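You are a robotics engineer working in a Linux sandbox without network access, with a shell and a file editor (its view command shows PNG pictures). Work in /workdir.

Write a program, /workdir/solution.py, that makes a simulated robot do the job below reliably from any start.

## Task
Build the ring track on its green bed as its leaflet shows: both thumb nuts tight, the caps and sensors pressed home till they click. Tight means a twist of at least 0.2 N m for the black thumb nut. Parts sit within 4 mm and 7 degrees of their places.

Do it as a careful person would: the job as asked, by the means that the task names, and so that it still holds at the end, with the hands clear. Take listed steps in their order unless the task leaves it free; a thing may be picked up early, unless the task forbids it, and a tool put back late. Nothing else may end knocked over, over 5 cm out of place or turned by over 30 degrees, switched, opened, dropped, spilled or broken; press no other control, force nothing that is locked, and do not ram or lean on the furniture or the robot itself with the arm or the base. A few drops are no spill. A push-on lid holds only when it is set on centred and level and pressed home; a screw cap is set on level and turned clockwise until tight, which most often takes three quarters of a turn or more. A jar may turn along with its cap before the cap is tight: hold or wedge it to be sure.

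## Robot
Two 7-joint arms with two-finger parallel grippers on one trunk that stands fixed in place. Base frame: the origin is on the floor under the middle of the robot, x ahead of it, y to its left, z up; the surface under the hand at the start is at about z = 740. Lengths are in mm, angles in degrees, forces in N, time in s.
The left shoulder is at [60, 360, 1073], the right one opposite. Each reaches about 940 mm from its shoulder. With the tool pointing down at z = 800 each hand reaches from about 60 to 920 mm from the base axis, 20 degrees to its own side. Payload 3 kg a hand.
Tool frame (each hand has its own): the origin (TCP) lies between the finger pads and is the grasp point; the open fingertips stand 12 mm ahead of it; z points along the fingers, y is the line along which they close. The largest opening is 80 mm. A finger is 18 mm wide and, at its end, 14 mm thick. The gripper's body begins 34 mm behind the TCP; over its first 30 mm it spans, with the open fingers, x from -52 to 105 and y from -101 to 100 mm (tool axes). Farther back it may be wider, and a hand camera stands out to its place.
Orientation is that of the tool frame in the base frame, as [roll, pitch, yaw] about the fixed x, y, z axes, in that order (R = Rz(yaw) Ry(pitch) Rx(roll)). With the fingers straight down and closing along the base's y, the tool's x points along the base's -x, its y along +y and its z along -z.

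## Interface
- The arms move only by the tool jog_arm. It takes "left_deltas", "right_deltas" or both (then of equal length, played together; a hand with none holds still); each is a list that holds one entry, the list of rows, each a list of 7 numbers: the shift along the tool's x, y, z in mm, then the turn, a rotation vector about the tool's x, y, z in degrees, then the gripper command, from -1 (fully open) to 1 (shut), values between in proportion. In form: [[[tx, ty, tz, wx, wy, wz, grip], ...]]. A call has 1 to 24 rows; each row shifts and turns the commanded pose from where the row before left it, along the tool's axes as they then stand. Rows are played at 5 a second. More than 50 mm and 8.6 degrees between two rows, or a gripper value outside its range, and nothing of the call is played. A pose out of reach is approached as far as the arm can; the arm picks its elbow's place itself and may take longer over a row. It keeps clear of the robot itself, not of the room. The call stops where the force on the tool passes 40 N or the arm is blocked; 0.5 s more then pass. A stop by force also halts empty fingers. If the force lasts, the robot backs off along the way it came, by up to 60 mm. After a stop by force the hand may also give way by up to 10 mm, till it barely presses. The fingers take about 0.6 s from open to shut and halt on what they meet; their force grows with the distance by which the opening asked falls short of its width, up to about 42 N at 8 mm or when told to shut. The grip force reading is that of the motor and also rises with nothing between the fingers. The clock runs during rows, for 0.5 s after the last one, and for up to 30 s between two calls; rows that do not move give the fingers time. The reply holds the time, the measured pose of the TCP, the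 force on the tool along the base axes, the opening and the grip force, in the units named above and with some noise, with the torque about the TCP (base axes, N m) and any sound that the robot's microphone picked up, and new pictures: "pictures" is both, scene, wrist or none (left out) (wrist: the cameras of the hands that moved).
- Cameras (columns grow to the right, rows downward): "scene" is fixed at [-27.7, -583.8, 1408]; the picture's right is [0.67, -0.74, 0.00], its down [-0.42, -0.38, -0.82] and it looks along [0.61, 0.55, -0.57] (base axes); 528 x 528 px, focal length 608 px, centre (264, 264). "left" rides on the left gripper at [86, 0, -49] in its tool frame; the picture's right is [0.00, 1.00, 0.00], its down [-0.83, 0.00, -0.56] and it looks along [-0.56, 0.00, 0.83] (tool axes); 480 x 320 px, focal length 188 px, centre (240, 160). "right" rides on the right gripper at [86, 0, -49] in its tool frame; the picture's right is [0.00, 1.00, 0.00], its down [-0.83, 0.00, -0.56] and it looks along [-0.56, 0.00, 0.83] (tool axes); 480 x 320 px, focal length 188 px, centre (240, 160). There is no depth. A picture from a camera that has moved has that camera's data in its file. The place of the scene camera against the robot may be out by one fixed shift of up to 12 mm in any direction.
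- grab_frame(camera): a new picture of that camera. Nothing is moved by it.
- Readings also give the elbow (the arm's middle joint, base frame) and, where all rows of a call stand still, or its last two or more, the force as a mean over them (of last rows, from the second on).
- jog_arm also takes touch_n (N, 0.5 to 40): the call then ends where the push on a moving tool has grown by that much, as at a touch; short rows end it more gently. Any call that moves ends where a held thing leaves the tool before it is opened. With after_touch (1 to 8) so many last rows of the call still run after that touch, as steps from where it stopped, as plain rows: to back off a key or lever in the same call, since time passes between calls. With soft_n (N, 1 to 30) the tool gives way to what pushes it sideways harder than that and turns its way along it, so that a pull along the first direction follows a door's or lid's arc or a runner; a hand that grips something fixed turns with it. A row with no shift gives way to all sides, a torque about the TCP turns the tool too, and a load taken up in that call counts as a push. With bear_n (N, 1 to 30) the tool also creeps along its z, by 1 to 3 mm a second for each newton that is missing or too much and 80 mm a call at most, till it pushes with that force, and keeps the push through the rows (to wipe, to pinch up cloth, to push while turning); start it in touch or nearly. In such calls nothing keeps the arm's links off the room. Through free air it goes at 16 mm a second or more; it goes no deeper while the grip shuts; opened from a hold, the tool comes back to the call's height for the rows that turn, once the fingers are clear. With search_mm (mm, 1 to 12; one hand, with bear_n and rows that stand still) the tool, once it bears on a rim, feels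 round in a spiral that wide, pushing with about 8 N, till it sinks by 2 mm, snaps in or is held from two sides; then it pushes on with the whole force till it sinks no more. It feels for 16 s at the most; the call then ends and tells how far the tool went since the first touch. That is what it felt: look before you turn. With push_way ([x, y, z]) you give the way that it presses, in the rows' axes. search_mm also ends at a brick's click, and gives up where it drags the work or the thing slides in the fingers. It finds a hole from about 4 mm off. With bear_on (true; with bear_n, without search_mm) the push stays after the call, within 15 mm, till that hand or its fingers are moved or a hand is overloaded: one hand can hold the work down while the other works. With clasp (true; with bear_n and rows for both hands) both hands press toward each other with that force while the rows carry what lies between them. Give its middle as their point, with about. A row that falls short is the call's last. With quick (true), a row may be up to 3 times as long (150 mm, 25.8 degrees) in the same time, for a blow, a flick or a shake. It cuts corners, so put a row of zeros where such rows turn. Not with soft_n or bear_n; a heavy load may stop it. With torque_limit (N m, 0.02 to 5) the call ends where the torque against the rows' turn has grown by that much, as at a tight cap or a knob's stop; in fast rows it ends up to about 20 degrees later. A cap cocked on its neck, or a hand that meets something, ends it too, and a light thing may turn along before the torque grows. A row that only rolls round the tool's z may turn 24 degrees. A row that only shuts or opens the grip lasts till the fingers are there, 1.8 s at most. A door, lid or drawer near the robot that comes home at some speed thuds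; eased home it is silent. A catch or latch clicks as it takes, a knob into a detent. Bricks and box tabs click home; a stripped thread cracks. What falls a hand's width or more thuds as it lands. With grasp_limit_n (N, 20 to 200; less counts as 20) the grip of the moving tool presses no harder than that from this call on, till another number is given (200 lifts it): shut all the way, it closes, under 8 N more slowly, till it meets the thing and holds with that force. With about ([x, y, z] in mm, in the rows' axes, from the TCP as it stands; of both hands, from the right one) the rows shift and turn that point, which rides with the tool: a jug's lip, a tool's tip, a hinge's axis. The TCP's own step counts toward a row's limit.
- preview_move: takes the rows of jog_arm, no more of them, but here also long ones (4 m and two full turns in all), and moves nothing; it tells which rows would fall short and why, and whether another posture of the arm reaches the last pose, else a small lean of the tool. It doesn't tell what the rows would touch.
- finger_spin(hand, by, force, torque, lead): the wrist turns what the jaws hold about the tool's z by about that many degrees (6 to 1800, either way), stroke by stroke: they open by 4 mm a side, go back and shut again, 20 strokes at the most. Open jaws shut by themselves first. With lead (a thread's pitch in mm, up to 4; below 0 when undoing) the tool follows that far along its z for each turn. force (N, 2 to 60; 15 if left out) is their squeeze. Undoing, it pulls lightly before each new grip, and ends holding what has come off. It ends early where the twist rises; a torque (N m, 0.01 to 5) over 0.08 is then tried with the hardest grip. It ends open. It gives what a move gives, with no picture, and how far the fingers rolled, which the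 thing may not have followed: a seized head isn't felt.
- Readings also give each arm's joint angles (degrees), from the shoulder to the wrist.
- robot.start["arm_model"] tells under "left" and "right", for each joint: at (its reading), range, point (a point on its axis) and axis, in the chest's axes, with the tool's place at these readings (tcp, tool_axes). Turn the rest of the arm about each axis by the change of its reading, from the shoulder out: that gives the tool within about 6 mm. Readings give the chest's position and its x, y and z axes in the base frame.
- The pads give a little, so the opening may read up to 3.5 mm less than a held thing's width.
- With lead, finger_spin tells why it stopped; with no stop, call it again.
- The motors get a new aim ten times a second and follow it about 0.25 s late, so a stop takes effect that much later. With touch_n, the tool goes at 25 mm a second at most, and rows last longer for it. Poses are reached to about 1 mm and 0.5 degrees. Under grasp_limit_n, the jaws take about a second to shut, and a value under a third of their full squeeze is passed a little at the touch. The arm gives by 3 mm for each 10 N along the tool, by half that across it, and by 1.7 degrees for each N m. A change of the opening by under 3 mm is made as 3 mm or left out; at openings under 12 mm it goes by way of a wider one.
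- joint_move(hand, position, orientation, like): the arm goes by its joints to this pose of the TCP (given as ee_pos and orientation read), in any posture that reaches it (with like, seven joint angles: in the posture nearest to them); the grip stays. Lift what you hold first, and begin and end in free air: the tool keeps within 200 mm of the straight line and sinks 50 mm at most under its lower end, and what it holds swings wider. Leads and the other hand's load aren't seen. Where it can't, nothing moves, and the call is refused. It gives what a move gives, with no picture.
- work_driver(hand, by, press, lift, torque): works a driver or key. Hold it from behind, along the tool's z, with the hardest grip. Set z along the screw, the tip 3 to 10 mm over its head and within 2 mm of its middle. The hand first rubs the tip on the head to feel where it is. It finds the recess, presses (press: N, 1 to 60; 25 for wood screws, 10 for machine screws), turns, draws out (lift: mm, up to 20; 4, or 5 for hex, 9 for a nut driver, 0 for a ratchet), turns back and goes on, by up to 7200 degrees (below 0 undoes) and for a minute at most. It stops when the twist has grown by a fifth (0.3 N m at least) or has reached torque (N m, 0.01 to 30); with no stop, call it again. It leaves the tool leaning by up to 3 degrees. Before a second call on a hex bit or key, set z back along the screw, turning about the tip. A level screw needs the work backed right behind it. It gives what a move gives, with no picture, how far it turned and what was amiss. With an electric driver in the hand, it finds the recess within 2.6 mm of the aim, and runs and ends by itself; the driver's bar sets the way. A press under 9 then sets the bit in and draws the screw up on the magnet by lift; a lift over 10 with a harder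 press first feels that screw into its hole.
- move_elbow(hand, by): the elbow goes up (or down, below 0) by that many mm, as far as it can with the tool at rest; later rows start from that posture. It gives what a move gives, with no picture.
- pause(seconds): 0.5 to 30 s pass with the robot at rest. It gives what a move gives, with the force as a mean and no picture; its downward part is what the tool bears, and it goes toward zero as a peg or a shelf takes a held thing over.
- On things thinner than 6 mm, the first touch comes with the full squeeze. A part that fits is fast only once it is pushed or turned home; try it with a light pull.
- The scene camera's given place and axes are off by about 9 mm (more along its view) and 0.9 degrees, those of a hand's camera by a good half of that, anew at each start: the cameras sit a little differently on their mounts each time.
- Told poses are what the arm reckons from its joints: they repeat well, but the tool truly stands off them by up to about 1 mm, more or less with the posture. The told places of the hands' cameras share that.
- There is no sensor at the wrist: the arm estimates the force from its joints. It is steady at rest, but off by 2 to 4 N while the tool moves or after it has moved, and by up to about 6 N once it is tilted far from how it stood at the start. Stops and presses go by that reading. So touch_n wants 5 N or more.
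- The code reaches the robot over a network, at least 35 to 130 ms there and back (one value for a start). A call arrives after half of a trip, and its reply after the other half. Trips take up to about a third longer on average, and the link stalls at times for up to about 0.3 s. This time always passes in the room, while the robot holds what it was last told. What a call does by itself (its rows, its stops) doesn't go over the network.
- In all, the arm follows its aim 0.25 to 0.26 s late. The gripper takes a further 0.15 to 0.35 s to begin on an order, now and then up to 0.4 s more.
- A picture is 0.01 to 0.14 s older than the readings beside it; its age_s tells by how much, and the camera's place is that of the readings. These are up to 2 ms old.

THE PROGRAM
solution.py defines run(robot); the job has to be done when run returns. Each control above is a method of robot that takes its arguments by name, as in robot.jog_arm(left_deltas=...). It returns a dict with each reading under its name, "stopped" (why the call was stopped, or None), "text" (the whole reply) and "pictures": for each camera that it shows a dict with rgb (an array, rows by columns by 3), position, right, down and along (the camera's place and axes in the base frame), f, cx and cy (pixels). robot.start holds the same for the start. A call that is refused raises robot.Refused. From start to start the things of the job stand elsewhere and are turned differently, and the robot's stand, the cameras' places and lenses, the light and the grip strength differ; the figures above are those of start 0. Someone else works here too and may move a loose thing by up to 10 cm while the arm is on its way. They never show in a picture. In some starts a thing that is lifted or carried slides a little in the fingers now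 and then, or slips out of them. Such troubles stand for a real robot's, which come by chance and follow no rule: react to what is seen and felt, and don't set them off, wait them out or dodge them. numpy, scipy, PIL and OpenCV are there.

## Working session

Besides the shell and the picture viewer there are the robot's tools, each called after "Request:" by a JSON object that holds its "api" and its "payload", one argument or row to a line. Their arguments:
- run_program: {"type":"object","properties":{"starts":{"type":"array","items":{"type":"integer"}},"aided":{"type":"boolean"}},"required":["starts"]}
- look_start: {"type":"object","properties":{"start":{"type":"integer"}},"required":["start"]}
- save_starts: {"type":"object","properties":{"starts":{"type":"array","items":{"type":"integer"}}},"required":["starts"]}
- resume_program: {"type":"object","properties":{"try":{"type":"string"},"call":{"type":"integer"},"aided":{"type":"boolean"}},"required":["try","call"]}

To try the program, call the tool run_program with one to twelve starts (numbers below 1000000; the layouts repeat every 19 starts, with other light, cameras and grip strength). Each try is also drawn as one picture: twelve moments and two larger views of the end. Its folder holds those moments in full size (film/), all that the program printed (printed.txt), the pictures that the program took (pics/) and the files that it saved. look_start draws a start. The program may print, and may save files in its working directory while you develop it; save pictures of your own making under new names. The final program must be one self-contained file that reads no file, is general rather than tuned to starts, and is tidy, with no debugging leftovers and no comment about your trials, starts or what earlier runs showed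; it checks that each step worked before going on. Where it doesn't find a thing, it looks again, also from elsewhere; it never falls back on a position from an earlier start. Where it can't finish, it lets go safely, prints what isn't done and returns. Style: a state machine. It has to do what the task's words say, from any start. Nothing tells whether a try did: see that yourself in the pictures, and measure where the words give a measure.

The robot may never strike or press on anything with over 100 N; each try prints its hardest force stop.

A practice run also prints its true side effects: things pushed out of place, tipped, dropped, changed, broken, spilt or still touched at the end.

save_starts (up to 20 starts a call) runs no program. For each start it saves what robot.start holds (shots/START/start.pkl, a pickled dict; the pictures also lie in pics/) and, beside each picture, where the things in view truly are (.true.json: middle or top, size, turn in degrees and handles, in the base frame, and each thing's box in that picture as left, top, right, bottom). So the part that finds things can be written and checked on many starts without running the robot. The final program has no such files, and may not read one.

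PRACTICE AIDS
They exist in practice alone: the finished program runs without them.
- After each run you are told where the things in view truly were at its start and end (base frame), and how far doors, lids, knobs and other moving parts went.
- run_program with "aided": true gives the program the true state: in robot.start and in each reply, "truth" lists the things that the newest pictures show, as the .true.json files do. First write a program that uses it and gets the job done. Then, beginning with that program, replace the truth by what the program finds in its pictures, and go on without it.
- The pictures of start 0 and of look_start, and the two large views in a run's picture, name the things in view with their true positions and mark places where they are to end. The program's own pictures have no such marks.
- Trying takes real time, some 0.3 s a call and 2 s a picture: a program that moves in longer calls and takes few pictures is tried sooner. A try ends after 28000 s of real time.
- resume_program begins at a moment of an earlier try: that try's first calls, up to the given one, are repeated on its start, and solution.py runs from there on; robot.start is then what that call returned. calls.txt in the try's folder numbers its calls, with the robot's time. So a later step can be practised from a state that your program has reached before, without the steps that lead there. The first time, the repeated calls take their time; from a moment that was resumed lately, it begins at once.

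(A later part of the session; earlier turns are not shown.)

Request:
{"api": "run_program", "payload": {
  "starts": [210,211],
  "aided": true
}}

```text
start 210: the program ran to its end; ended at 592 s after 293 calls; force stops 0; side effects: none; picture: runs/055_start210/film.png
truly, at the start (base frame, mm): leaf spring middle [474.0, -86.0, 780.0], turned -90.0 degrees; leaf spring middle [522.0, -90.0, 780.0], turned -90.0 degrees; magnet coil middle [389.0, -122.0, 760.0], turned -140.0 degrees; balance weight middle [391.0, 33.0, 749.0], turned 88.0 degrees; balance weight middle [486.0, 94.0, 749.0], turned -127.0 degrees; track carrier middle [565.0, 230.0, 768.0], turned 170.0 degrees; ring chute middle [574.0, 332.0, 750.0], turned 2.0 degrees; cover rail middle [484.0, 398.0, 744.0], turned -179.0 degrees; end stop middle [585.0, -160.0, 747.0], turned 21.0 degrees; weight cap middle [520.0, -51.0, 746.0], turned -16.0 degrees; weight cap middle [487.0, -186.0, 746.0], turned -126.0 degrees; black thumb nut middle [466.0, -19.0, 749.0], turned 86.0 degrees; black thumb nut middle [638.0, 14.0, 749.0], turned 49.0 degrees; ring sensor middle [592.0, -269.0, 748.0], turned -109.0 degrees; ring sensor middle [500.0, 195.0, 748.0], turned 176.0 degrees; roller cap middle [479.0, -317.0, 746.0], turned -90.0 degrees
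truly, at the end (base frame, mm): leaf spring middle [544.0, 37.0, 797.0], turned -90.0 degrees; leaf spring middle [544.0, 143.0, 797.0], turned -90.0 degrees; magnet coil middle [544.0, 90.0, 780.0], turned -90.0 degrees; balance weight middle [544.0, 184.0, 769.0], turned 97.0 degrees; balance weight middle [544.0, -4.0, 769.0], turned 13.0 degrees; track carrier middle [404.0, 121.0, 768.0], turned -150.0 degrees; ring chute middle [574.0, 332.0, 750.0], turned 2.0 degrees; cover rail middle [484.0, 398.0, 744.0], turned -179.0 degrees; end stop middle [585.0, -160.0, 747.0], turned 21.0 degrees; weight cap middle [520.0, -51.0, 746.0], turned -16.0 degrees; weight cap middle [544.0, 184.0, 787.0], turned -84.0 degrees; black thumb nut middle [466.0, -19.0, 749.0], turned 86.0 degrees; black thumb nut middle [638.0, 14.0, 749.0], turned 49.0 degrees; ring sensor middle [592.0, -269.0, 748.0], turned -109.0 degrees; wire clamp middle [409.0, -387.0, 748.0], turned -90.0 degrees; thrust washer middle [409.0, -464.0, 744.0], turned -90.0 degrees
lift: the left arm was stopped: stopped in row 4 (left hand): the held thing left the tool
press_again: the left arm bears on something
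press_again: the left arm bears on something
Giving up: too many tries to press a popped part home
Not done: right cap, carrier, chute, rail, left nut, right nut, stop, left sensor, right s

start 211: the program ran to its end; ended at 1308 s after 582 calls; force stops 0; side effects: none; picture: runs/055_start211/film.png
truly, at the start (base frame, mm): leaf spring middle [424.0, -36.0, 780.0], turned -90.0 degrees; leaf spring middle [472.0, -40.0, 780.0], turned -90.0 degrees; magnet coil middle [591.0, 55.0, 760.0], turned 154.0 degrees; balance weight middle [468.0, -103.0, 749.0], turned -162.0 degrees; balance weight middle [351.0, -117.0, 749.0], turned -76.0 degrees; track carrier middle [588.0, 296.0, 768.0], turned -61.0 degrees; ring chute middle [370.0, 118.0, 750.0], turned -123.0 degrees; cover rail middle [414.0, 350.0, 744.0], turned -157.0 degrees; end stop middle [573.0, -127.0, 747.0], turned -47.0 degrees; weight cap middle [552.0, -210.0, 746.0], turned -27.0 degrees; weight cap middle [417.0, -118.0, 746.0], turned 87.0 degrees; black thumb nut middle [701.0, -196.0, 749.0], turned 11.0 degrees; black thumb nut middle [429.0, -182.0, 749.0], turned -172.0 degrees; ring sensor middle [301.0, -168.0, 748.0], turned 49.0 degrees; ring sensor middle [375.0, -216.0, 748.0], turned 27.0 degrees; ring track leaflet middle [756.0, 140.0, 873.0], turned -90.0 degrees
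truly, at the end (base frame, mm): leaf spring middle [494.0, 87.0, 797.0], turned -90.0 degrees; leaf spring middle [494.0, 193.0, 797.0], turned -90.0 degrees; magnet coil middle [494.0, 140.0, 780.0], turned -90.0 degrees; balance weight middle [494.0, 46.0, 769.0], turned -117.0 degrees; balance weight middle [494.0, 234.0, 769.0], turned 25.0 degrees; track carrier middle [494.0, 132.0, 843.0], turned -90.0 degrees; ring chute middle [493.0, 129.0, 854.0], turned -90.0 degrees; cover rail middle [494.0, 139.0, 858.0], turned -90.0 degrees; end stop middle [493.0, 32.0, 860.0], turned -90.0 degrees; weight cap middle [494.0, 46.0, 786.0], turned 39.0 degrees; weight cap middle [494.0, 234.0, 786.0], turned 72.0 degrees; black thumb nut middle [504.0, 96.0, 871.0], turned 34.0 degrees; black thumb nut middle [504.0, 168.0, 871.0], turned -151.0 degrees; ring sensor middle [486.0, 60.0, 871.0], turned 60.0 degrees; ring sensor middle [485.0, 217.0, 871.0], turned 61.0 degrees; thrust washer middle [359.0, -414.0, 744.0], turned -90.0 degrees
The ring track is built.
```

```bash
cd /workdir && for s in 210 211; do echo == $s; grep -n "INJECT pop\|heard\|STATE press" runs/055_start$s/log.txt | head -40; done; tail -60 runs/055_start210/log.txt | cut -c1-260
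```

```text
== 210
472:   #259 jog r t548 [543.9 184.2 791.1] F [-7.4 -9.8 29.4] w 16.7 bear_n=30 heard: snap
491:   #278 jog r t564 [543.7 184.5 799.4] F [1.1 0.4 1.4] w 16.7 heard: pop
492:INJECT pop True
507:STATE press_again right cap call 285
516:STATE press_again right cap call 289
523:STATE press_again right cap call 291
== 211
402:   #223 jog l t429 [493.6 234.2 792.4] F [-9.8  0.9 23.2] w 17.0 bear_n=23 heard: snap
420:   #241 jog l t444 [494.4 234.1 800.4] F [-0.7 -0.3  0.5] w 17.0 heard: pop
421:INJECT pop True
436:STATE press_again right cap call 248
441:   #253 jog l t468 [494.3 234.2 803.8] F [-5.8  3.  23.8] w 0.0 bear_n=23 heard: snap
479:   #274 jog r t506 [494.1  45.7 793.6] F [-5.1 -4.7 14.8] w 16.8 bear_n=15 heard: snap
498:   #293 jog r t522 [496.4  47.  802.9] F [0.1 1.  2.5] w 16.8 heard: pop
499:INJECT pop True
524:   #304 jog r t539 [494.   46.  794.2] F [-5.  -5.4 15.8] w 16.8 bear_n=15 heard: snap
868:   #480 jog l t1174 [490.9 225.5 881.9] F [-8.   5.1 22. ] w 14.2 bear_n=23 heard: snap
900:INJECT pop False
951:   #540 jog l t1258 [491.5  69.3 878.3] F [-3.3 -4.2 23.3] w 14.5 bear_n=23 heard: snap
983:INJECT pop False
   #257 jog r t543 [543.7 183.7 793.6] F [-4.  -6.7 15.7] w 16.7 bear_n=15
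   #258 jog r t545 [543.8 183.9 793.2] F [-6.7 -9.7 23. ] w 16.7 bear_n=23
   #259 jog r t548 [543.9 184.2 791.1] F [-7.4 -9.8 29.4] w 16.7 bear_n=30 heard: snap
   #260 jog r t550 [543.9 184.1 791.1] F [ 0.8 -0.4  5.7] w 16.7 bear_n=5
   #261 jog r t550 [543.9 184.1 791.1] F [ 0.9 -0.3  5. ] w 16.7
   #262 jog r t551 [543.9 184.1 791.1] F [1.9 0.2 3.5] w 16.7
   #263 jog r t552 [543.9 184.1 791.1] F [ 1.8 -0.1  2.8] w 16.7
   #264 jog r t553 [543.9 184.1 791.1] F [2.1 0.6 0.5] w 16.7
   #265 jog r t554 [543.9 184.1 791.1] F [ 1.7  0.3 -0.1] w 16.7
   #266 jog r t554 [543.9 184.  791.1] F [ 2.1  0.6 -2.6] w 16.7
   #267 jog r t555 [543.9 184.  791.1] F [ 1.5  0.  -3.3] w 16.7
   #268 jog r t556 [543.8 184.  791.2] F [ 2.2  0.6 -5.3] w 16.7
   #269 jog r t557 [543.8 183.9 791.2] F [ 1.3 -0.1 -6.3] w 16.7
   #270 jog r t557 [543.8 183.9 791.2] F [ 1.7  0.7 -8.4] w 16.7
   #271 jog r t558 [543.8 183.8 791.3] F [ 1.3  0.3 -9. ] w 16.7
   #272 jog r t559 [543.8 183.7 791.3] F [  2.1   1.1 -11.7] w 16.7
   #273 jog r t560 [543.8 183.7 791.3] F [  1.3   0.4 -11.8] w 16.7
   #274 jog r t560 [543.8 183.7 791.4] F [  1.5   0.4 -12.4] w 16.7
   #275 jog r t561 [543.8 183.7 791.4] F [  1.8   1.1 -14.6] w 16.7
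   #276 jog r t562 [543.7 183.7 791.4] F [  1.6   1.  -15.4] w 16.7
   #277 jog r t563 [543.6 183.8 791.3] F [  2.    1.7 -17.7] w 16.7
   #278 jog r t564 [543.7 184.5 799.4] F [1.1 0.4 1.4] w 16.7 heard: pop
INJECT pop True
   #279 jog r t565 [543.6 184.4 797.1] F [1.  0.1 1.7] w 16.7 bear_n=3
   #280 jog r t567 [543.6 184.4 797.1] F [1.  0.6 2. ] w 25.8
   #281 jog r t568 [543.7 184.1 837.3] F [ 1.7 -0.1  0.3] w 25.8
STATE check left cap call 281
   #282 jog r t569 [543.6 184.1 837.2] F [ 1.9 -0.1  0.3] w 25.8
   view 89
   #283 jog r t570 [543.7 184.  862.3] F [ 0.4 -0.4  0. ] w 25.8
   #284 jog r t572 [543.7 184.  862.3] F [ 0.4 -0.5 -0.1] w 59.8
   #285 jog r t573 [543.7 184.  862.3] F [ 0.6 -0.4  0. ] w 59.8
   view 90
refine cap 0.73 [ 0.3 -0.   0.9  0.1  0.1  0. ]
PRINT The left cap is in place.
STATE choose right cap call 285
plan cap [-94.   0.  45.] final right cost 3.3 leans 1 1 [ 0.1  0.  13.7] UNREACHABLE 0s
STATE press_again right cap call 285
   #286 jog r t578 [ 299.7 -430.4 1029.9] F [ 0.7 -0.2  1.6] w 59.8
   #287 jog r t579 [ 300.2 -430.3 1029.9] F [ 0.5 -0.4  1.4] w 59.8
   #288 jog l t584 [543.8 187.1 838.6] F [-5.3  4.3 13.2] w 79.2
PRINT press_again: the left arm bears on something
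STATE recover right cap call 288
   #289 jog l t586 [543.6 187.3 853.3] F [-0.2 -1.4  0.4] w 79.6
STATE choose right cap call 289
plan cap [-94.   0.  45.] final right cost 3.3 leans 1 1 [ 0.1  0.  13.7] UNREACHABLE 0s
STATE press_again right cap call 289
   #290 jog l t588 [543.5 186.  838.3] F [-4.8  4.1 15.4] w 79.2
PRINT press_again: the left arm bears on something
STATE recover right cap call 290
   #291 jog l t589 [543.6 186.7 852.1] F [ 0.1  1.5 -1.5] w 79.6
STATE choose right cap call 291
plan cap [-94.   0.  45.] final right cost 3.3 leans 1 1 [ 0.1  0.  13.7] UNREACHABLE 0s
STATE press_again right cap call 291
PRINT Giving up: too many tries to press a popped part home
STATE finish right cap call 291
   #292 jog l t591 [403.9  91.8 917.7] F [0.8 1.4 0.6] w 79.6
   #293 jog l t592 [403.9  91.7 917.8] F [0.4 1.4 0.8] w 79.6
   view 91
PRINT Not done: right cap, carrier, chute, rail, left nut, right nut, stop, left sensor, right sensor, a cap or sensor that has popped out
```

```bash
cd /workdir && ls src && grep -n "def press_home\|def press_on\|def press_again\|popped\|felt_home\|def note" src/*.py
```

```text
a_geometry.py
b_models.py
c_vision.py
d_finder.py
e_arm.py
f_plan.py
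g_steps.py
h_world.py
i_planner.py
z_machine.py
src/e_arm.py:28:    felt_home tells that its part has clicked in or drawn tight; clicks counts the clicks heard
src/e_arm.py:45:        self.parked = self.felt_home = False
src/e_arm.py:49:    def note(self, reply):
src/e_arm.py:52:            self.felt_home = sound != "pop"
src/e_arm.py:53:            self.clicks += 1 if self.felt_home else -1
src/z_machine.py:83:    def popped(self):
src/z_machine.py:245:        if self.popped:
src/z_machine.py:429:        arm.felt_home = False
src/z_machine.py:437:        if not arm.felt_home:
src/z_machine.py:445:        return State.PRESS if step.snaps and not arm.felt_home else State.CHECK
src/z_machine.py:447:    def press_home(self, step):
src/z_machine.py:453:            if not arm.felt_home:
src/z_machine.py:455:        if not arm.felt_home:
src/z_machine.py:459:    def press_on(self, step, thing, arms):
src/z_machine.py:476:    def press_again(self):
src/z_machine.py:477:        """Press on the parts that had clicked in, the latest first, till the popped one clicks again."""
src/z_machine.py:478:        self.attempt("press a popped part home", 2)
src/z_machine.py:480:            if step.done and step.snaps and self.popped:
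src/z_machine.py:482:                    arm.felt_home = False
src/z_machine.py:492:            arm.felt_home = "torque asked for" in stop and rolled / 360 * NUT_PITCH > NUT_THREAD - 2.5
src/z_machine.py:493:            if arm.felt_home:
src/z_machine.py:522:        if not (arm.felt_home if step.snaps or step.threaded else seen_home):
src/z_machine.py:529:            each.felt_home, each.out_of_reach = False, []
src/z_machine.py:565:        undone += ["a cap or sensor that has popped out"] * self.popped
```

```bash
cd /workdir && cat src/z_machine.py
```

```text
# ----------------------------------------------------------------------------------------------
# The state machine
# ----------------------------------------------------------------------------------------------

NUT_TORQUES = (0.33, 0.33, 0.33, 0.33, 0.28, 0.25)
NUT_THREAD = 7.6
NUT_PITCH = 1.25
SNAP_FORCES = (15, 23, 30)
MOST_TRIES = 14
BED_VIEWS = [(0, -20, 200, 0, 0), (0, -55, 125, 0, -18), (20, 0, 130, 50, 0), (0, 10, 140, 0, 18),
             (0, 0, 130, -80, 0)]
SURVEY_POINTS = [(-70, 80), (-220, 50), (-220, -170), (-70, -170), (80, -170), (230, -170),
                 (380, -170), (380, 60), (230, 60), (80, 80)]


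class State(enum.Enum):
    """Each value names the Builder's method that does the state's work and returns the next."""
    FIND_BED = "find_bed"
    CALIBRATE = "calibrate"
    SURVEY = "survey"
    CHOOSE = "choose"
    SEARCH = "search"
    APPROACH = "approach"
    DRAG = "drag"
    GRASP = "grasp"
    LOOSEN = "loosen"
    LIFT = "lift"
    CARRY = "carry"
    TURN_OVER = "turn_over"
    SET_DOWN = "set_down"
    INSERT = "insert"
    PRESS = "press"
    PRESS_AGAIN = "press_again"
    TIGHTEN = "tighten"
    CHECK = "check"
    RECOVER = "recover"
    FINISH = "finish"
    END = None


class Stuck(Exception):
    """The job can't be brought any farther."""


class Builder:
    def __init__(self, robot):
        self.troubles = (Blocked, robot.Refused, ValueError, cv2.error)
        self.arms = [Arm(robot, "left"), Arm(robot, "right")]
        self.steps = leaflet_steps()
        self.world = self.planner = self.plan = None
        self.final_move = False
        self.lost_at = []
        self.tries = collections.Counter()

    def run(self):
        state = State.FIND_BED
        while state is not State.END:
            try:
                state = getattr(self, state.value)()
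            except self.troubles as trouble:
                print(f"{state.value}: {trouble}")
                state = State.RECOVER
            except Stuck as trouble:
                print(f"Giving up: {trouble}")
                state = State.FINISH

    # --- helpers ---

    @property
    def step(self):
        return next((step for step in self.steps if not step.done), None)

    @property
    def needed(self):
        return collections.Counter(step.kind.name for step in self.steps if not step.done)

    @property
    def missing(self):
        return [name for name, count in self.needed.items() if len(self.world.stock(KINDS[name])) < count]

    @property
    def popped(self):
        """Whether a part of an earlier step has come unlatched."""
        return sum(arm.clicks for arm in self.arms) < sum(step.done and step.snaps for step in self.steps)

    def attempt(self, what, most=MOST_TRIES):
        """Count a try at something within the present step; returns how many went before."""
        self.tries[self.step, what] += 1
        if self.tries[self.step, what] > most:
            raise Stuck(f"too many tries to {what}")
        return self.tries[self.step, what] - 1

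    def use(self, arm):
        """Park the other arm, and bring this one into a good posture."""
        for other in self.arms:
            if other is not arm and not other.parked:
                self.straighten(other)
                self.park(other)
        self.arm = arm
        self.straighten(arm)
        return arm

    def park(self, arm):
        self.travel(arm, shift(300, 430 * arm.outward, 1030) @ DOWN)
        arm.parked = True

    def straighten(self, arm):
        if arm.twisted:
            with contextlib.suppress(OutOfReach):
                self.travel(arm, shift(300, 230 * arm.outward, 1060) @ DOWN)
            if arm.pose[0, 3] < 380 and arm.pose[2, 3] > 1000:
                arm.unwind()

    def travel(self, arm, goal, opening=None):
        """Go round everything to the goal; an empty hand opens that far once it has risen."""
        if not self.world:
            arm.move(goal)
            return
        load, opening = [self.plan.thing] if arm.holding else [], opening or arm.opening
        solids = self.plan.loaded_hand if load else hand_solids(round(max(arm.width, opening)))
        corners = self.world.obstacles(*load).route(arm, arm.aim, goal, solids)
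        if not corners:
            arm.out_of_reach.append(goal)
            raise OutOfReach(f"the {arm.side} arm has no clear way")
        if opening > arm.opening:
            arm.move(corners.pop(0))
        arm.opening = opening
        arm.move(*corners)

    def look_at(self, points, yaw=0):
        """Pictures from above these points of the table (in the bed's frame)."""
        views, obstacles = [], self.world.obstacles()
        for x, y in points:
            options = []
            for inward, back, arm in itertools.product((0, 60, 120, 180), (0, 60, 120), self.arms):
                spot = carry(self.world.bed, (x - inward * np.sign(x), y - back, 180))
                tool = shift(*spot) @ turn(z=yaw) @ shift(x=30) @ DOWN
                options.append(((inward + back) / 20 + arm.parked + arm.strain(tool), (arm, tool)))
            best = cheapest(options, lambda option: 20 * obstacles.crowding(option[1], OPEN), 40)
            if best:
                arm, tool = best[1]
                self.use(arm)
                with contextlib.suppress(OutOfReach):
                    self.travel(arm, tool, OPEN)
                views.append(arm.look())
        return views

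    def lose(self, *things):
        """These things aren't where they were thought to be."""
        self.lost_at += [carry(inv(self.world.bed), thing.middle)[:2] for thing in things]
        self.world.loose = [thing for thing in self.world.loose if thing not in things]
        return State.SEARCH

    def off_place(self, pose):
        """Where the planned thing, with that pose, is from the present step's place."""
        return (carry(pose, self.plan.thing.kind.shape.middle)
                - carry(self.arm.bed @ self.step.place, self.step.kind.shape.middle))

    def let_go(self):
        """Open a little and draw back the way the hand came."""
        arm = self.arm
        if arm.opening == 0:
            arm.open(arm.width + 9)
        arm.move(shift(*40 * arm.bed[:3, :3] @ self.plan.way) @ arm.aim)

    def measure_grip(self, doubt=0.04):
        """Look at how the part sits in the fingers now. Returns the picture and how sure that is."""
        plan, view = self.plan, self.arm.look()
        if not self.arm.holding:
            raise Blocked(f"the {plan.thing.kind.name} slipped out")
        finder, doubt = self.world.finder([view], plan.thing), doubt + 0.08 * plan.edge_on
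        sure, held = finder.in_hand(plan.thing.kind, inv(plan.grip), inv(plan.first_grip), doubt)
        plan.grip = inv(held)
        return view, sure

    # --- getting to know the bench ---

    def find_bed(self):
        shift_x = (0, 120, -60)[self.attempt("find the bed", 3)]
        views = []
        for arm in self.arms:
            arm.move(shift(300 + shift_x, 200 * arm.outward, 1080) @ DOWN)
            views.append(arm.look())
            learn_table_tone(views[-1:], shift(z=TABLE_Z), (450, -250), (750, 250))
        bed = find_bed(views)
        for arm in self.arms:
            arm.bed = bed
        return State.FIND_BED if bed is None else State.CALIBRATE

    def calibrate(self):
        for arm in reversed(self.arms):
            side, views = self.use(arm).outward, []
            inward = unit((arm.shoulder - arm.bed[:3, 3]) * (1, 1, 0))
            for x, y, z, yaw, lean in BED_VIEWS:
                tool = shift(*carry(arm.bed, (x * side, y, z))) @ turn(z=yaw * side) @ DOWN @ turn(y=lean)
                back = min(range(0, 241, 20), key=lambda by: by / 50 + arm.strain(shift(*by * inward) @ tool))
                with contextlib.suppress(OutOfReach):
                    arm.move(shift(*back * inward) @ tool)
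                views.append(arm.look())
            arm.move(views[0].tool)
            learn_table_tone(views, arm.bed, (-200, -150), (200, 130))
            bed = find_bed(views)
            mount, bed, share = calibrate(views, arm.bed if bed is None else bed)
            if share < 0.45:
                return State.FIND_BED
            arm.camera.mount, arm.bed = mount, bed
        if gap(*(arm.bed for arm in self.arms))[0] > 4:
            return State.FIND_BED
        self.world = World(self.arm.bed)
        self.planner = Planner(self.world, self.arms, self.steps)
        return State.SURVEY

    def survey(self):
        views = self.look_at(SURVEY_POINTS, (0, 20, -20, 0)[self.attempt("survey the bench", 4)])
        if not self.world.find_fixtures(views):
            return State.SURVEY
        self.world.find_parts(views, self.needed, strayed=False, enough=0.45)
        self.world.find_clutter(views)
        return State.SEARCH if self.missing else State.CHOOSE

    def search(self):
        """Look round where things were lost, or else over the whole bench, each time turned anew."""
        world, step, nearby, rounds = self.world, self.step, bool(self.lost_at), 0
        if nearby:
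            self.attempt("find a part again", 30)
            x, y = self.lost_at[-1]
            views = self.look_at([(x - 60, y - 50), (x + 60, y - 50), (x, y + 40)])
            self.lost_at.pop()
        else:
            rounds = self.attempt("find the missing parts", 5)
            views = self.look_at(SURVEY_POINTS, (25, -25, 50, -50, 0)[rounds])
        self.lose(*world.moved(views, 0.85 if nearby else 0.3))
        world.find_at(views, step.kind, [world.bed @ step.place], self.needed[step.kind.name], strayed=True)
        world.find_parts(views, self.needed, strayed=True, enough=0.5 - 0.03 * rounds)
        world.find_clutter(views)
        if not self.missing:
            self.lost_at = []
        return State.SEARCH if self.missing and (nearby or self.lost_at) else State.CHOOSE

    # --- deciding what to move ---

    def choose(self):
        step = self.step
        if self.popped:
            return State.PRESS_AGAIN
        if step is None:
            return State.FINISH
        if not self.world.stock(step.kind):
            return State.SEARCH
        early = self.attempt(f"plan for the {step.name}", 60) < 20
        room = early and self.planner.make_room(step)
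        direct = not room and self.planner.place(step)
        self.plan, self.final_move = room or direct or self.planner.prepare(step), bool(direct)
        if not self.plan:
            if self.attempt(f"find a way to take the {step.name}", 3) != 1:
                return self.lose(*self.world.stock(step.kind))
            self.world.clutter = []
            for arm in self.arms:
                arm.out_of_reach = []
            return State.CHOOSE
        self.use(self.plan.arm)
        return State.APPROACH if self.within_reach(self.plan) else State.CHOOSE

    def hover_height(self):
        return self.step.travel + 20 if self.final_move else 30

    def within_reach(self, plan):
        """Ask the arm whether it can go all the way; what it can't is barred from later plans."""
        arm, above = plan.arm, shift(z=75) @ plan.pick
        there = self.world.obstacles().route(arm, arm.aim, above, hand_solids(plan.opening))
        if not there or not arm.reaches(there + [plan.pick]):
            arm.out_of_reach.append(plan.pick)
            return False
        onward = self.world.obstacles(plan.thing).route(
            arm, shift(z=35) @ plan.pick, plan.place(self.hover_height()), plan.loaded_hand)
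        if not onward or not arm.reaches(there + [plan.pick] + onward + [plan.place()]):
            arm.out_of_reach.append(plan.place())
            return False
        return True

    # --- moving a part ---

    def approach(self):
        """Come down over the part, and see that it and its neighbours are still there.

        Where these close looks have twice been gainsaid by wider ones, the fingers decide."""
        arm, plan, thing, views = self.arm, self.plan, self.plan.thing, []
        wary = self.attempt("come down on a part", 15) % 3 < 2
        self.travel(arm, shift(z=75) @ plan.pick, plan.opening)
        for height in (75, 30):
            arm.move(shift(z=height) @ plan.pick)
            views.append(arm.look())
            finder, before, expected = self.world.finder(views, thing), thing.pose, plan.pick
            spread = EDGE_ON if plan.edge_on else self.world.spread_of(thing)
            sure, pose = finder.follow(thing.kind, thing.pose, spread)
            if thing.strayed and len(views) > 1:
                spot = shift(*thing.middle[:2], thing.corners[:, 2].min()) @ turn(z=heading(pose[:3, 0]))
                other = finder.settle_anyhow(thing.kind, spot)
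                sure, pose = other if other[0] > sure + 0.03 else (sure, pose)
                thing.strayed = False
            if sure > 0.35 and finder.refine(views[-1:], thing.kind, pose, spread, (2, 1.5))[0] > 0.17:
                thing.pose = pose
            elif wary:
                return self.lose(thing)
            moved = wary and self.world.moved(views[-1:])
            if moved:
                return self.lose(*moved)
            if (angle_between(before[2, :3], thing.pose[2, :3]) > 8 or gap(expected, plan.pick)[1] > 30
                    or self.world.obstacles(thing).clearance(hand_solids(plan.opening), plan.pick) < 0):
                return State.CHOOSE
        del self.tries[self.step, "come down on a part"]
        return State.DRAG if plan.drags else State.GRASP

    def drag(self):
        arm, plan = self.arm, self.plan
        self.attempt("drag a part", 8)
        arm.feel([shift(z=15) @ plan.pick, shift(z=-8) @ plan.pick], 2, touch_n=6)
        arm.bear(7, -UP, 24, (plan.place() - plan.pick)[:3, 3] * (1, 1, 0))
        arm.move(shift(z=40) @ arm.aim)
        plan.thing.pose = self.world.bed @ plan.goal
        return self.lose(plan.thing)

    def grasp(self):
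        arm, plan = self.arm, self.plan
        self.attempt("take a part", 30)
        flat = plan.thing.flat
        arm.feel([shift(z=20) @ plan.pick, shift(z=-5 * flat) @ plan.pick], 2 if flat else 4,
                 touch_n=6 if flat else 10)
        if gap(arm.pose, plan.pick)[0] < 5 + 2 * flat:
            arm.open(0)
            if arm.holding and abs(arm.width - plan.width) < 4 + abs(plan.skew) / 5:
                on_stud = self.step.threaded and norm(self.off_place(plan.thing.pose)[:2]) < 4
                return State.LOOSEN if on_stud and self.final_move else State.LIFT
            arm.open(plan.opening)
        arm.move(shift(z=50) @ arm.aim)
        return self.lose(plan.thing)

    def lift(self):
        """Lift the part; one that is part way on is drawn off the way it goes on."""
        arm, step, by = self.arm, self.step, 35 * UP
        if norm(self.off_place(self.plan.thing.pose)) < 20:
            by = (step.travel + 10) * arm.bed[:3, :3] @ step.way
        arm.move(shift(*by) @ arm.aim)
        return State.CARRY

    def carry(self):
        """Bring the part over its goal; where it has slid too far for that, lay it down."""
        arm, plan = self.arm, self.plan
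        unseen = self.measure_grip()[1] < 0.3 and not plan.edge_on
        if plan.thing.face_down:
            return State.TURN_OVER
        if unseen and self.attempt("see the held part", 30) == 0 or not self.grip_suits():
            return self.put_aside()
        self.travel(arm, plan.place(self.hover_height()))
        return State.INSERT if self.final_move else State.SET_DOWN

    def turn_over(self):
        """Pass the part to the other hand, which takes it from its upper face and lays it down."""
        self.attempt("turn a part over", 6)
        giving, (meeting, taking) = self.plan, self.planner.hand_over(self.plan)
        self.travel(giving.arm, meeting @ giving.grip)
        self.measure_grip()
        taking.thing.pose = giving.arm.pose @ inv(giving.grip)
        self.travel(taking.arm, taking.pick @ shift(z=-70), OPEN)
        if not taking.arm.feel([taking.pick], 2, touch_n=10):
            taking.arm.open(taking.width + 8)
            taking.arm.open(0)
        self.plan, empty = (taking, giving.arm) if taking.arm.holding else (giving, taking.arm)
        self.arm = self.plan.arm
        empty.open(OPEN)
        empty.feel([empty.aim @ shift(z=-70)], 5)
        self.park(empty)
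        return self.put_aside()

    def grip_suits(self):
        """Whether the part can go to its goal as it now sits in the fingers."""
        plan, tool = self.plan, self.plan.place()
        if self.final_move and self.step.threaded:
            if norm(plan.grip[:2, 3]) > 1.5 or norm(lean_of(tool)) > 3:
                return False
        obstacles = self.world.obstacles(plan.thing)
        return (self.arm.strain(tool) < math.inf
                and obstacles.clearance(hand_solids(round(plan.width)), tool) > -1)

    def put_aside(self):
        """Carry the held part to a free spot, to take it anew from there."""
        self.attempt("put a part aside")
        plan = self.planner.lay_down(self.plan)
        if plan:
            self.plan, self.final_move = plan, False
        self.travel(self.arm, self.plan.place(self.hover_height()))
        return State.INSERT if self.final_move else State.SET_DOWN

    def set_down(self):
        arm, plan = self.arm, self.plan
        self.measure_grip()
        arm.feel([plan.place(20), plan.place(-8)], 2, touch_n=6)
        plan.thing.pose = self.world.bed @ plan.goal
        self.let_go()
        return self.lose(plan.thing)

    # --- fitting a part ---

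    def aim_at_base(self, view):
        """The tool's pose with the part at its place, by where the picture shows what it sits on."""
        plan, base = self.plan, self.world.named(self.step.base)
        held = Thing(plan.thing.kind, view.tool @ inv(plan.grip))
        expected = self.arm.bed @ inv(self.world.bed) @ base.pose
        finder = self.world.finder([view], base, plan.thing, more=[held])
        sure, pose = finder.refine([view], base.kind, expected, IN_PLACE, (3, 2, 1.5))
        trusted = sure > 0.45 and gap(pose, expected)[0] < 3
        return pose @ inv(expected) @ plan.place() if trusted else plan.place()

    def insert(self):
        """Line the part up, lower it by feel, and see that it has gone on before letting go."""
        arm, plan, step = self.arm, self.plan, self.step
        self.measure_grip()
        if self.attempt(f"fit the {step.name}") % 3 == 2 or not self.grip_suits():
            return self.put_aside()
        arm.move(plan.place(step.travel + 7))
        seat = self.aim_at_base(self.measure_grip()[0])
        out = arm.bed[:3, :3] @ step.way
        rest = NUT_THREAD if step.threaded else 0

        def height():
            return (arm.pose[:3, 3] - seat[:3, 3]) @ out - rest

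        arm.felt_home = False
        arm.feel([shift(*(step.travel + 3) * out) @ seat, shift(*(rest - 3) * out) @ seat], 2, touch_n=6)
        if height() > 3:
            arm.bear(8, -out, min(24, 5 + int(height() / 3)))
        if height() > (1.3 if rest else 3.5):
            arm.bear(10, -out, search_mm=1.5 if rest else 3)
        if step.snaps and height() < 5:
            self.press_home(step)
        if not arm.felt_home:
            self.measure_grip(0.25 if abs(height()) < 3 else 0.04)
            if norm(self.off_place(arm.pose @ inv(plan.grip))) > rest + np.clip(step.travel - 12, 4.5, 10):
                arm.move(shift(*(self.hover_height() - height()) * out) @ arm.aim)
                return State.CARRY if self.measure_grip()[1] > 0.4 or plan.edge_on else self.put_aside()
        if rest:
            return State.TIGHTEN
        self.let_go()
        return State.PRESS if step.snaps and not arm.felt_home else State.CHECK

    def press_home(self, step):
        """Press ever harder till it clicks; a last short shove goes beyond the force that can be asked.

        Then ease off, so that the arm doesn't spring back with the part still in its fingers."""
        arm, way = self.arm, self.arm.bed[:3, :3] @ step.push
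        for force in SNAP_FORCES:
            if not arm.felt_home:
                arm.bear(force, way, 8)
        if not arm.felt_home:
            arm.feel([shift(*2 * way) @ arm.aim], 0.4)
        arm.bear(5, way, 8)

    def press_on(self, step, thing, arms):
        """Press on top of a step's part with the shut fingertips."""
        thing.pose = self.world.bed @ step.place
        plan = self.planner.touch(thing, arms, [UPRIGHT])
        if plan:
            arm = self.use(plan.arm)
            self.travel(arm, shift(z=30) @ plan.pick)
            arm.open(0)
            if arm.feel([shift(z=12) @ plan.pick, shift(z=-4) @ plan.pick], 2, touch_n=6):
                self.press_home(step)
            arm.move(shift(z=50) @ plan.pick)

    def press(self):
        """A part may slide in the grip before it clicks, or pop out as it is let go."""
        self.press_on(self.step, self.plan.thing, [self.arm])
        return State.CHECK

    def press_again(self):
        """Press on the parts that had clicked in, the latest first, till the popped one clicks again."""
        self.attempt("press a popped part home", 2)
        for step in reversed(self.steps):
            if step.done and step.snaps and self.popped:
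                for arm in self.arms:
                    arm.felt_home = False
                self.press_on(step, self.world.fitted(step), self.arms)
        return State.CHOOSE

    def tighten(self):
        """Run the nut down the whole of its thread, till the twist asked for is reached."""
        arm, rolled = self.arm, 0.0
        for torque in NUT_TORQUES:
            stop = arm.spin(by=1800, force=40, torque=torque, lead=NUT_PITCH)
            rolled += arm.reply["fingers rolled"]
            arm.felt_home = "torque asked for" in stop and rolled / 360 * NUT_PITCH > NUT_THREAD - 2.5
            if arm.felt_home:
                break
        self.let_go()
        return State.CHECK

    def loosen(self):
        """Take a nut that didn't go home off its stud again."""
        self.attempt(f"undo the {self.step.name}", 10)
        self.arm.spin(by=-1800, force=40, torque=1, lead=-NUT_PITCH)
        return State.LIFT if self.arm.holding else State.LOOSEN

    def check(self):
        """See that the part sits at its place, with the hand clear."""
        arm, step, thing = self.arm, self.step, self.plan.thing
        views = [arm.look()]
        arm.move(shift(z=25) @ arm.aim)
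        if self.world.obstacles(thing).clearance(hand_solids(60), arm.aim) > 4:
            arm.open(60)
        views.append(arm.look())
        goal = arm.bed @ self.plan.goal
        sure, pose = self.world.finder(views, thing).refine(views, step.kind, goal, SEATED)
        if self.plan.edge_on:
            views = self.look_at([(step.place[0, 3] + aside, -30) for aside in (-60, 80)])
            finder = self.world.finder(views, thing)
            sure_askew, askew = finder.lean(step.kind, pose)
            if sure_askew > finder.refine(views, step.kind, pose, SEATED)[0] + 0.05:
                pose = askew
        thing.pose = self.world.bed @ step.place
        seen_home = sure > 0.35 and np.less(gap(pose, goal), (3.5, 6)).all()
        if not (arm.felt_home if step.snaps or step.threaded else seen_home):
            return self.lose(thing)
        print(f"The {step.name} is in place.")
        self.world.loose.remove(thing)
        self.world.fast.append(thing)
        step.done = True
        for each in self.arms:
            each.felt_home, each.out_of_reach = False, []
        return State.CHOOSE

    # --- trouble, and the end ---

    def recover(self):
        arm = self.arm
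        self.attempt("get past a stop")
        if not self.world:
            return State.FIND_BED
        if not self.world.named("rack"):
            return State.SURVEY
        if arm.opening == 0 and self.plan.thing in self.world.loose:
            arm.open(0)
            if not arm.holding:
                self.plan.thing.pose = arm.pose @ inv(self.plan.grip)
                self.lose(self.plan.thing)
                arm.open(20)
        arm.move(shift(z=20) @ arm.aim)
        return State.CARRY if arm.holding else State.SEARCH if self.lost_at else State.CHOOSE

    def finish(self):
        """Lay down what is still held, take the hand clear of the work, and tell how things stand."""
        arm = self.arm
        with contextlib.suppress(*self.troubles):
            aside = arm.holding and self.planner.lay_down(self.plan)
            if aside:
                self.plan = aside
                self.travel(arm, aside.place(30))
        with contextlib.suppress(*self.troubles):
            if arm.holding:
                arm.feel([shift(z=-200) @ arm.aim], 4, touch_n=6)
                self.let_go()
            if self.world:
                self.look_at([(0, -170)])
        undone = [step.name for step in self.steps if not step.done]
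        undone += ["a cap or sensor that has popped out"] * self.popped
        print("Not done: " + ", ".join(undone) if undone else "The ring track is built.")
        return State.END


def run(robot):
    Builder(robot).run()
```

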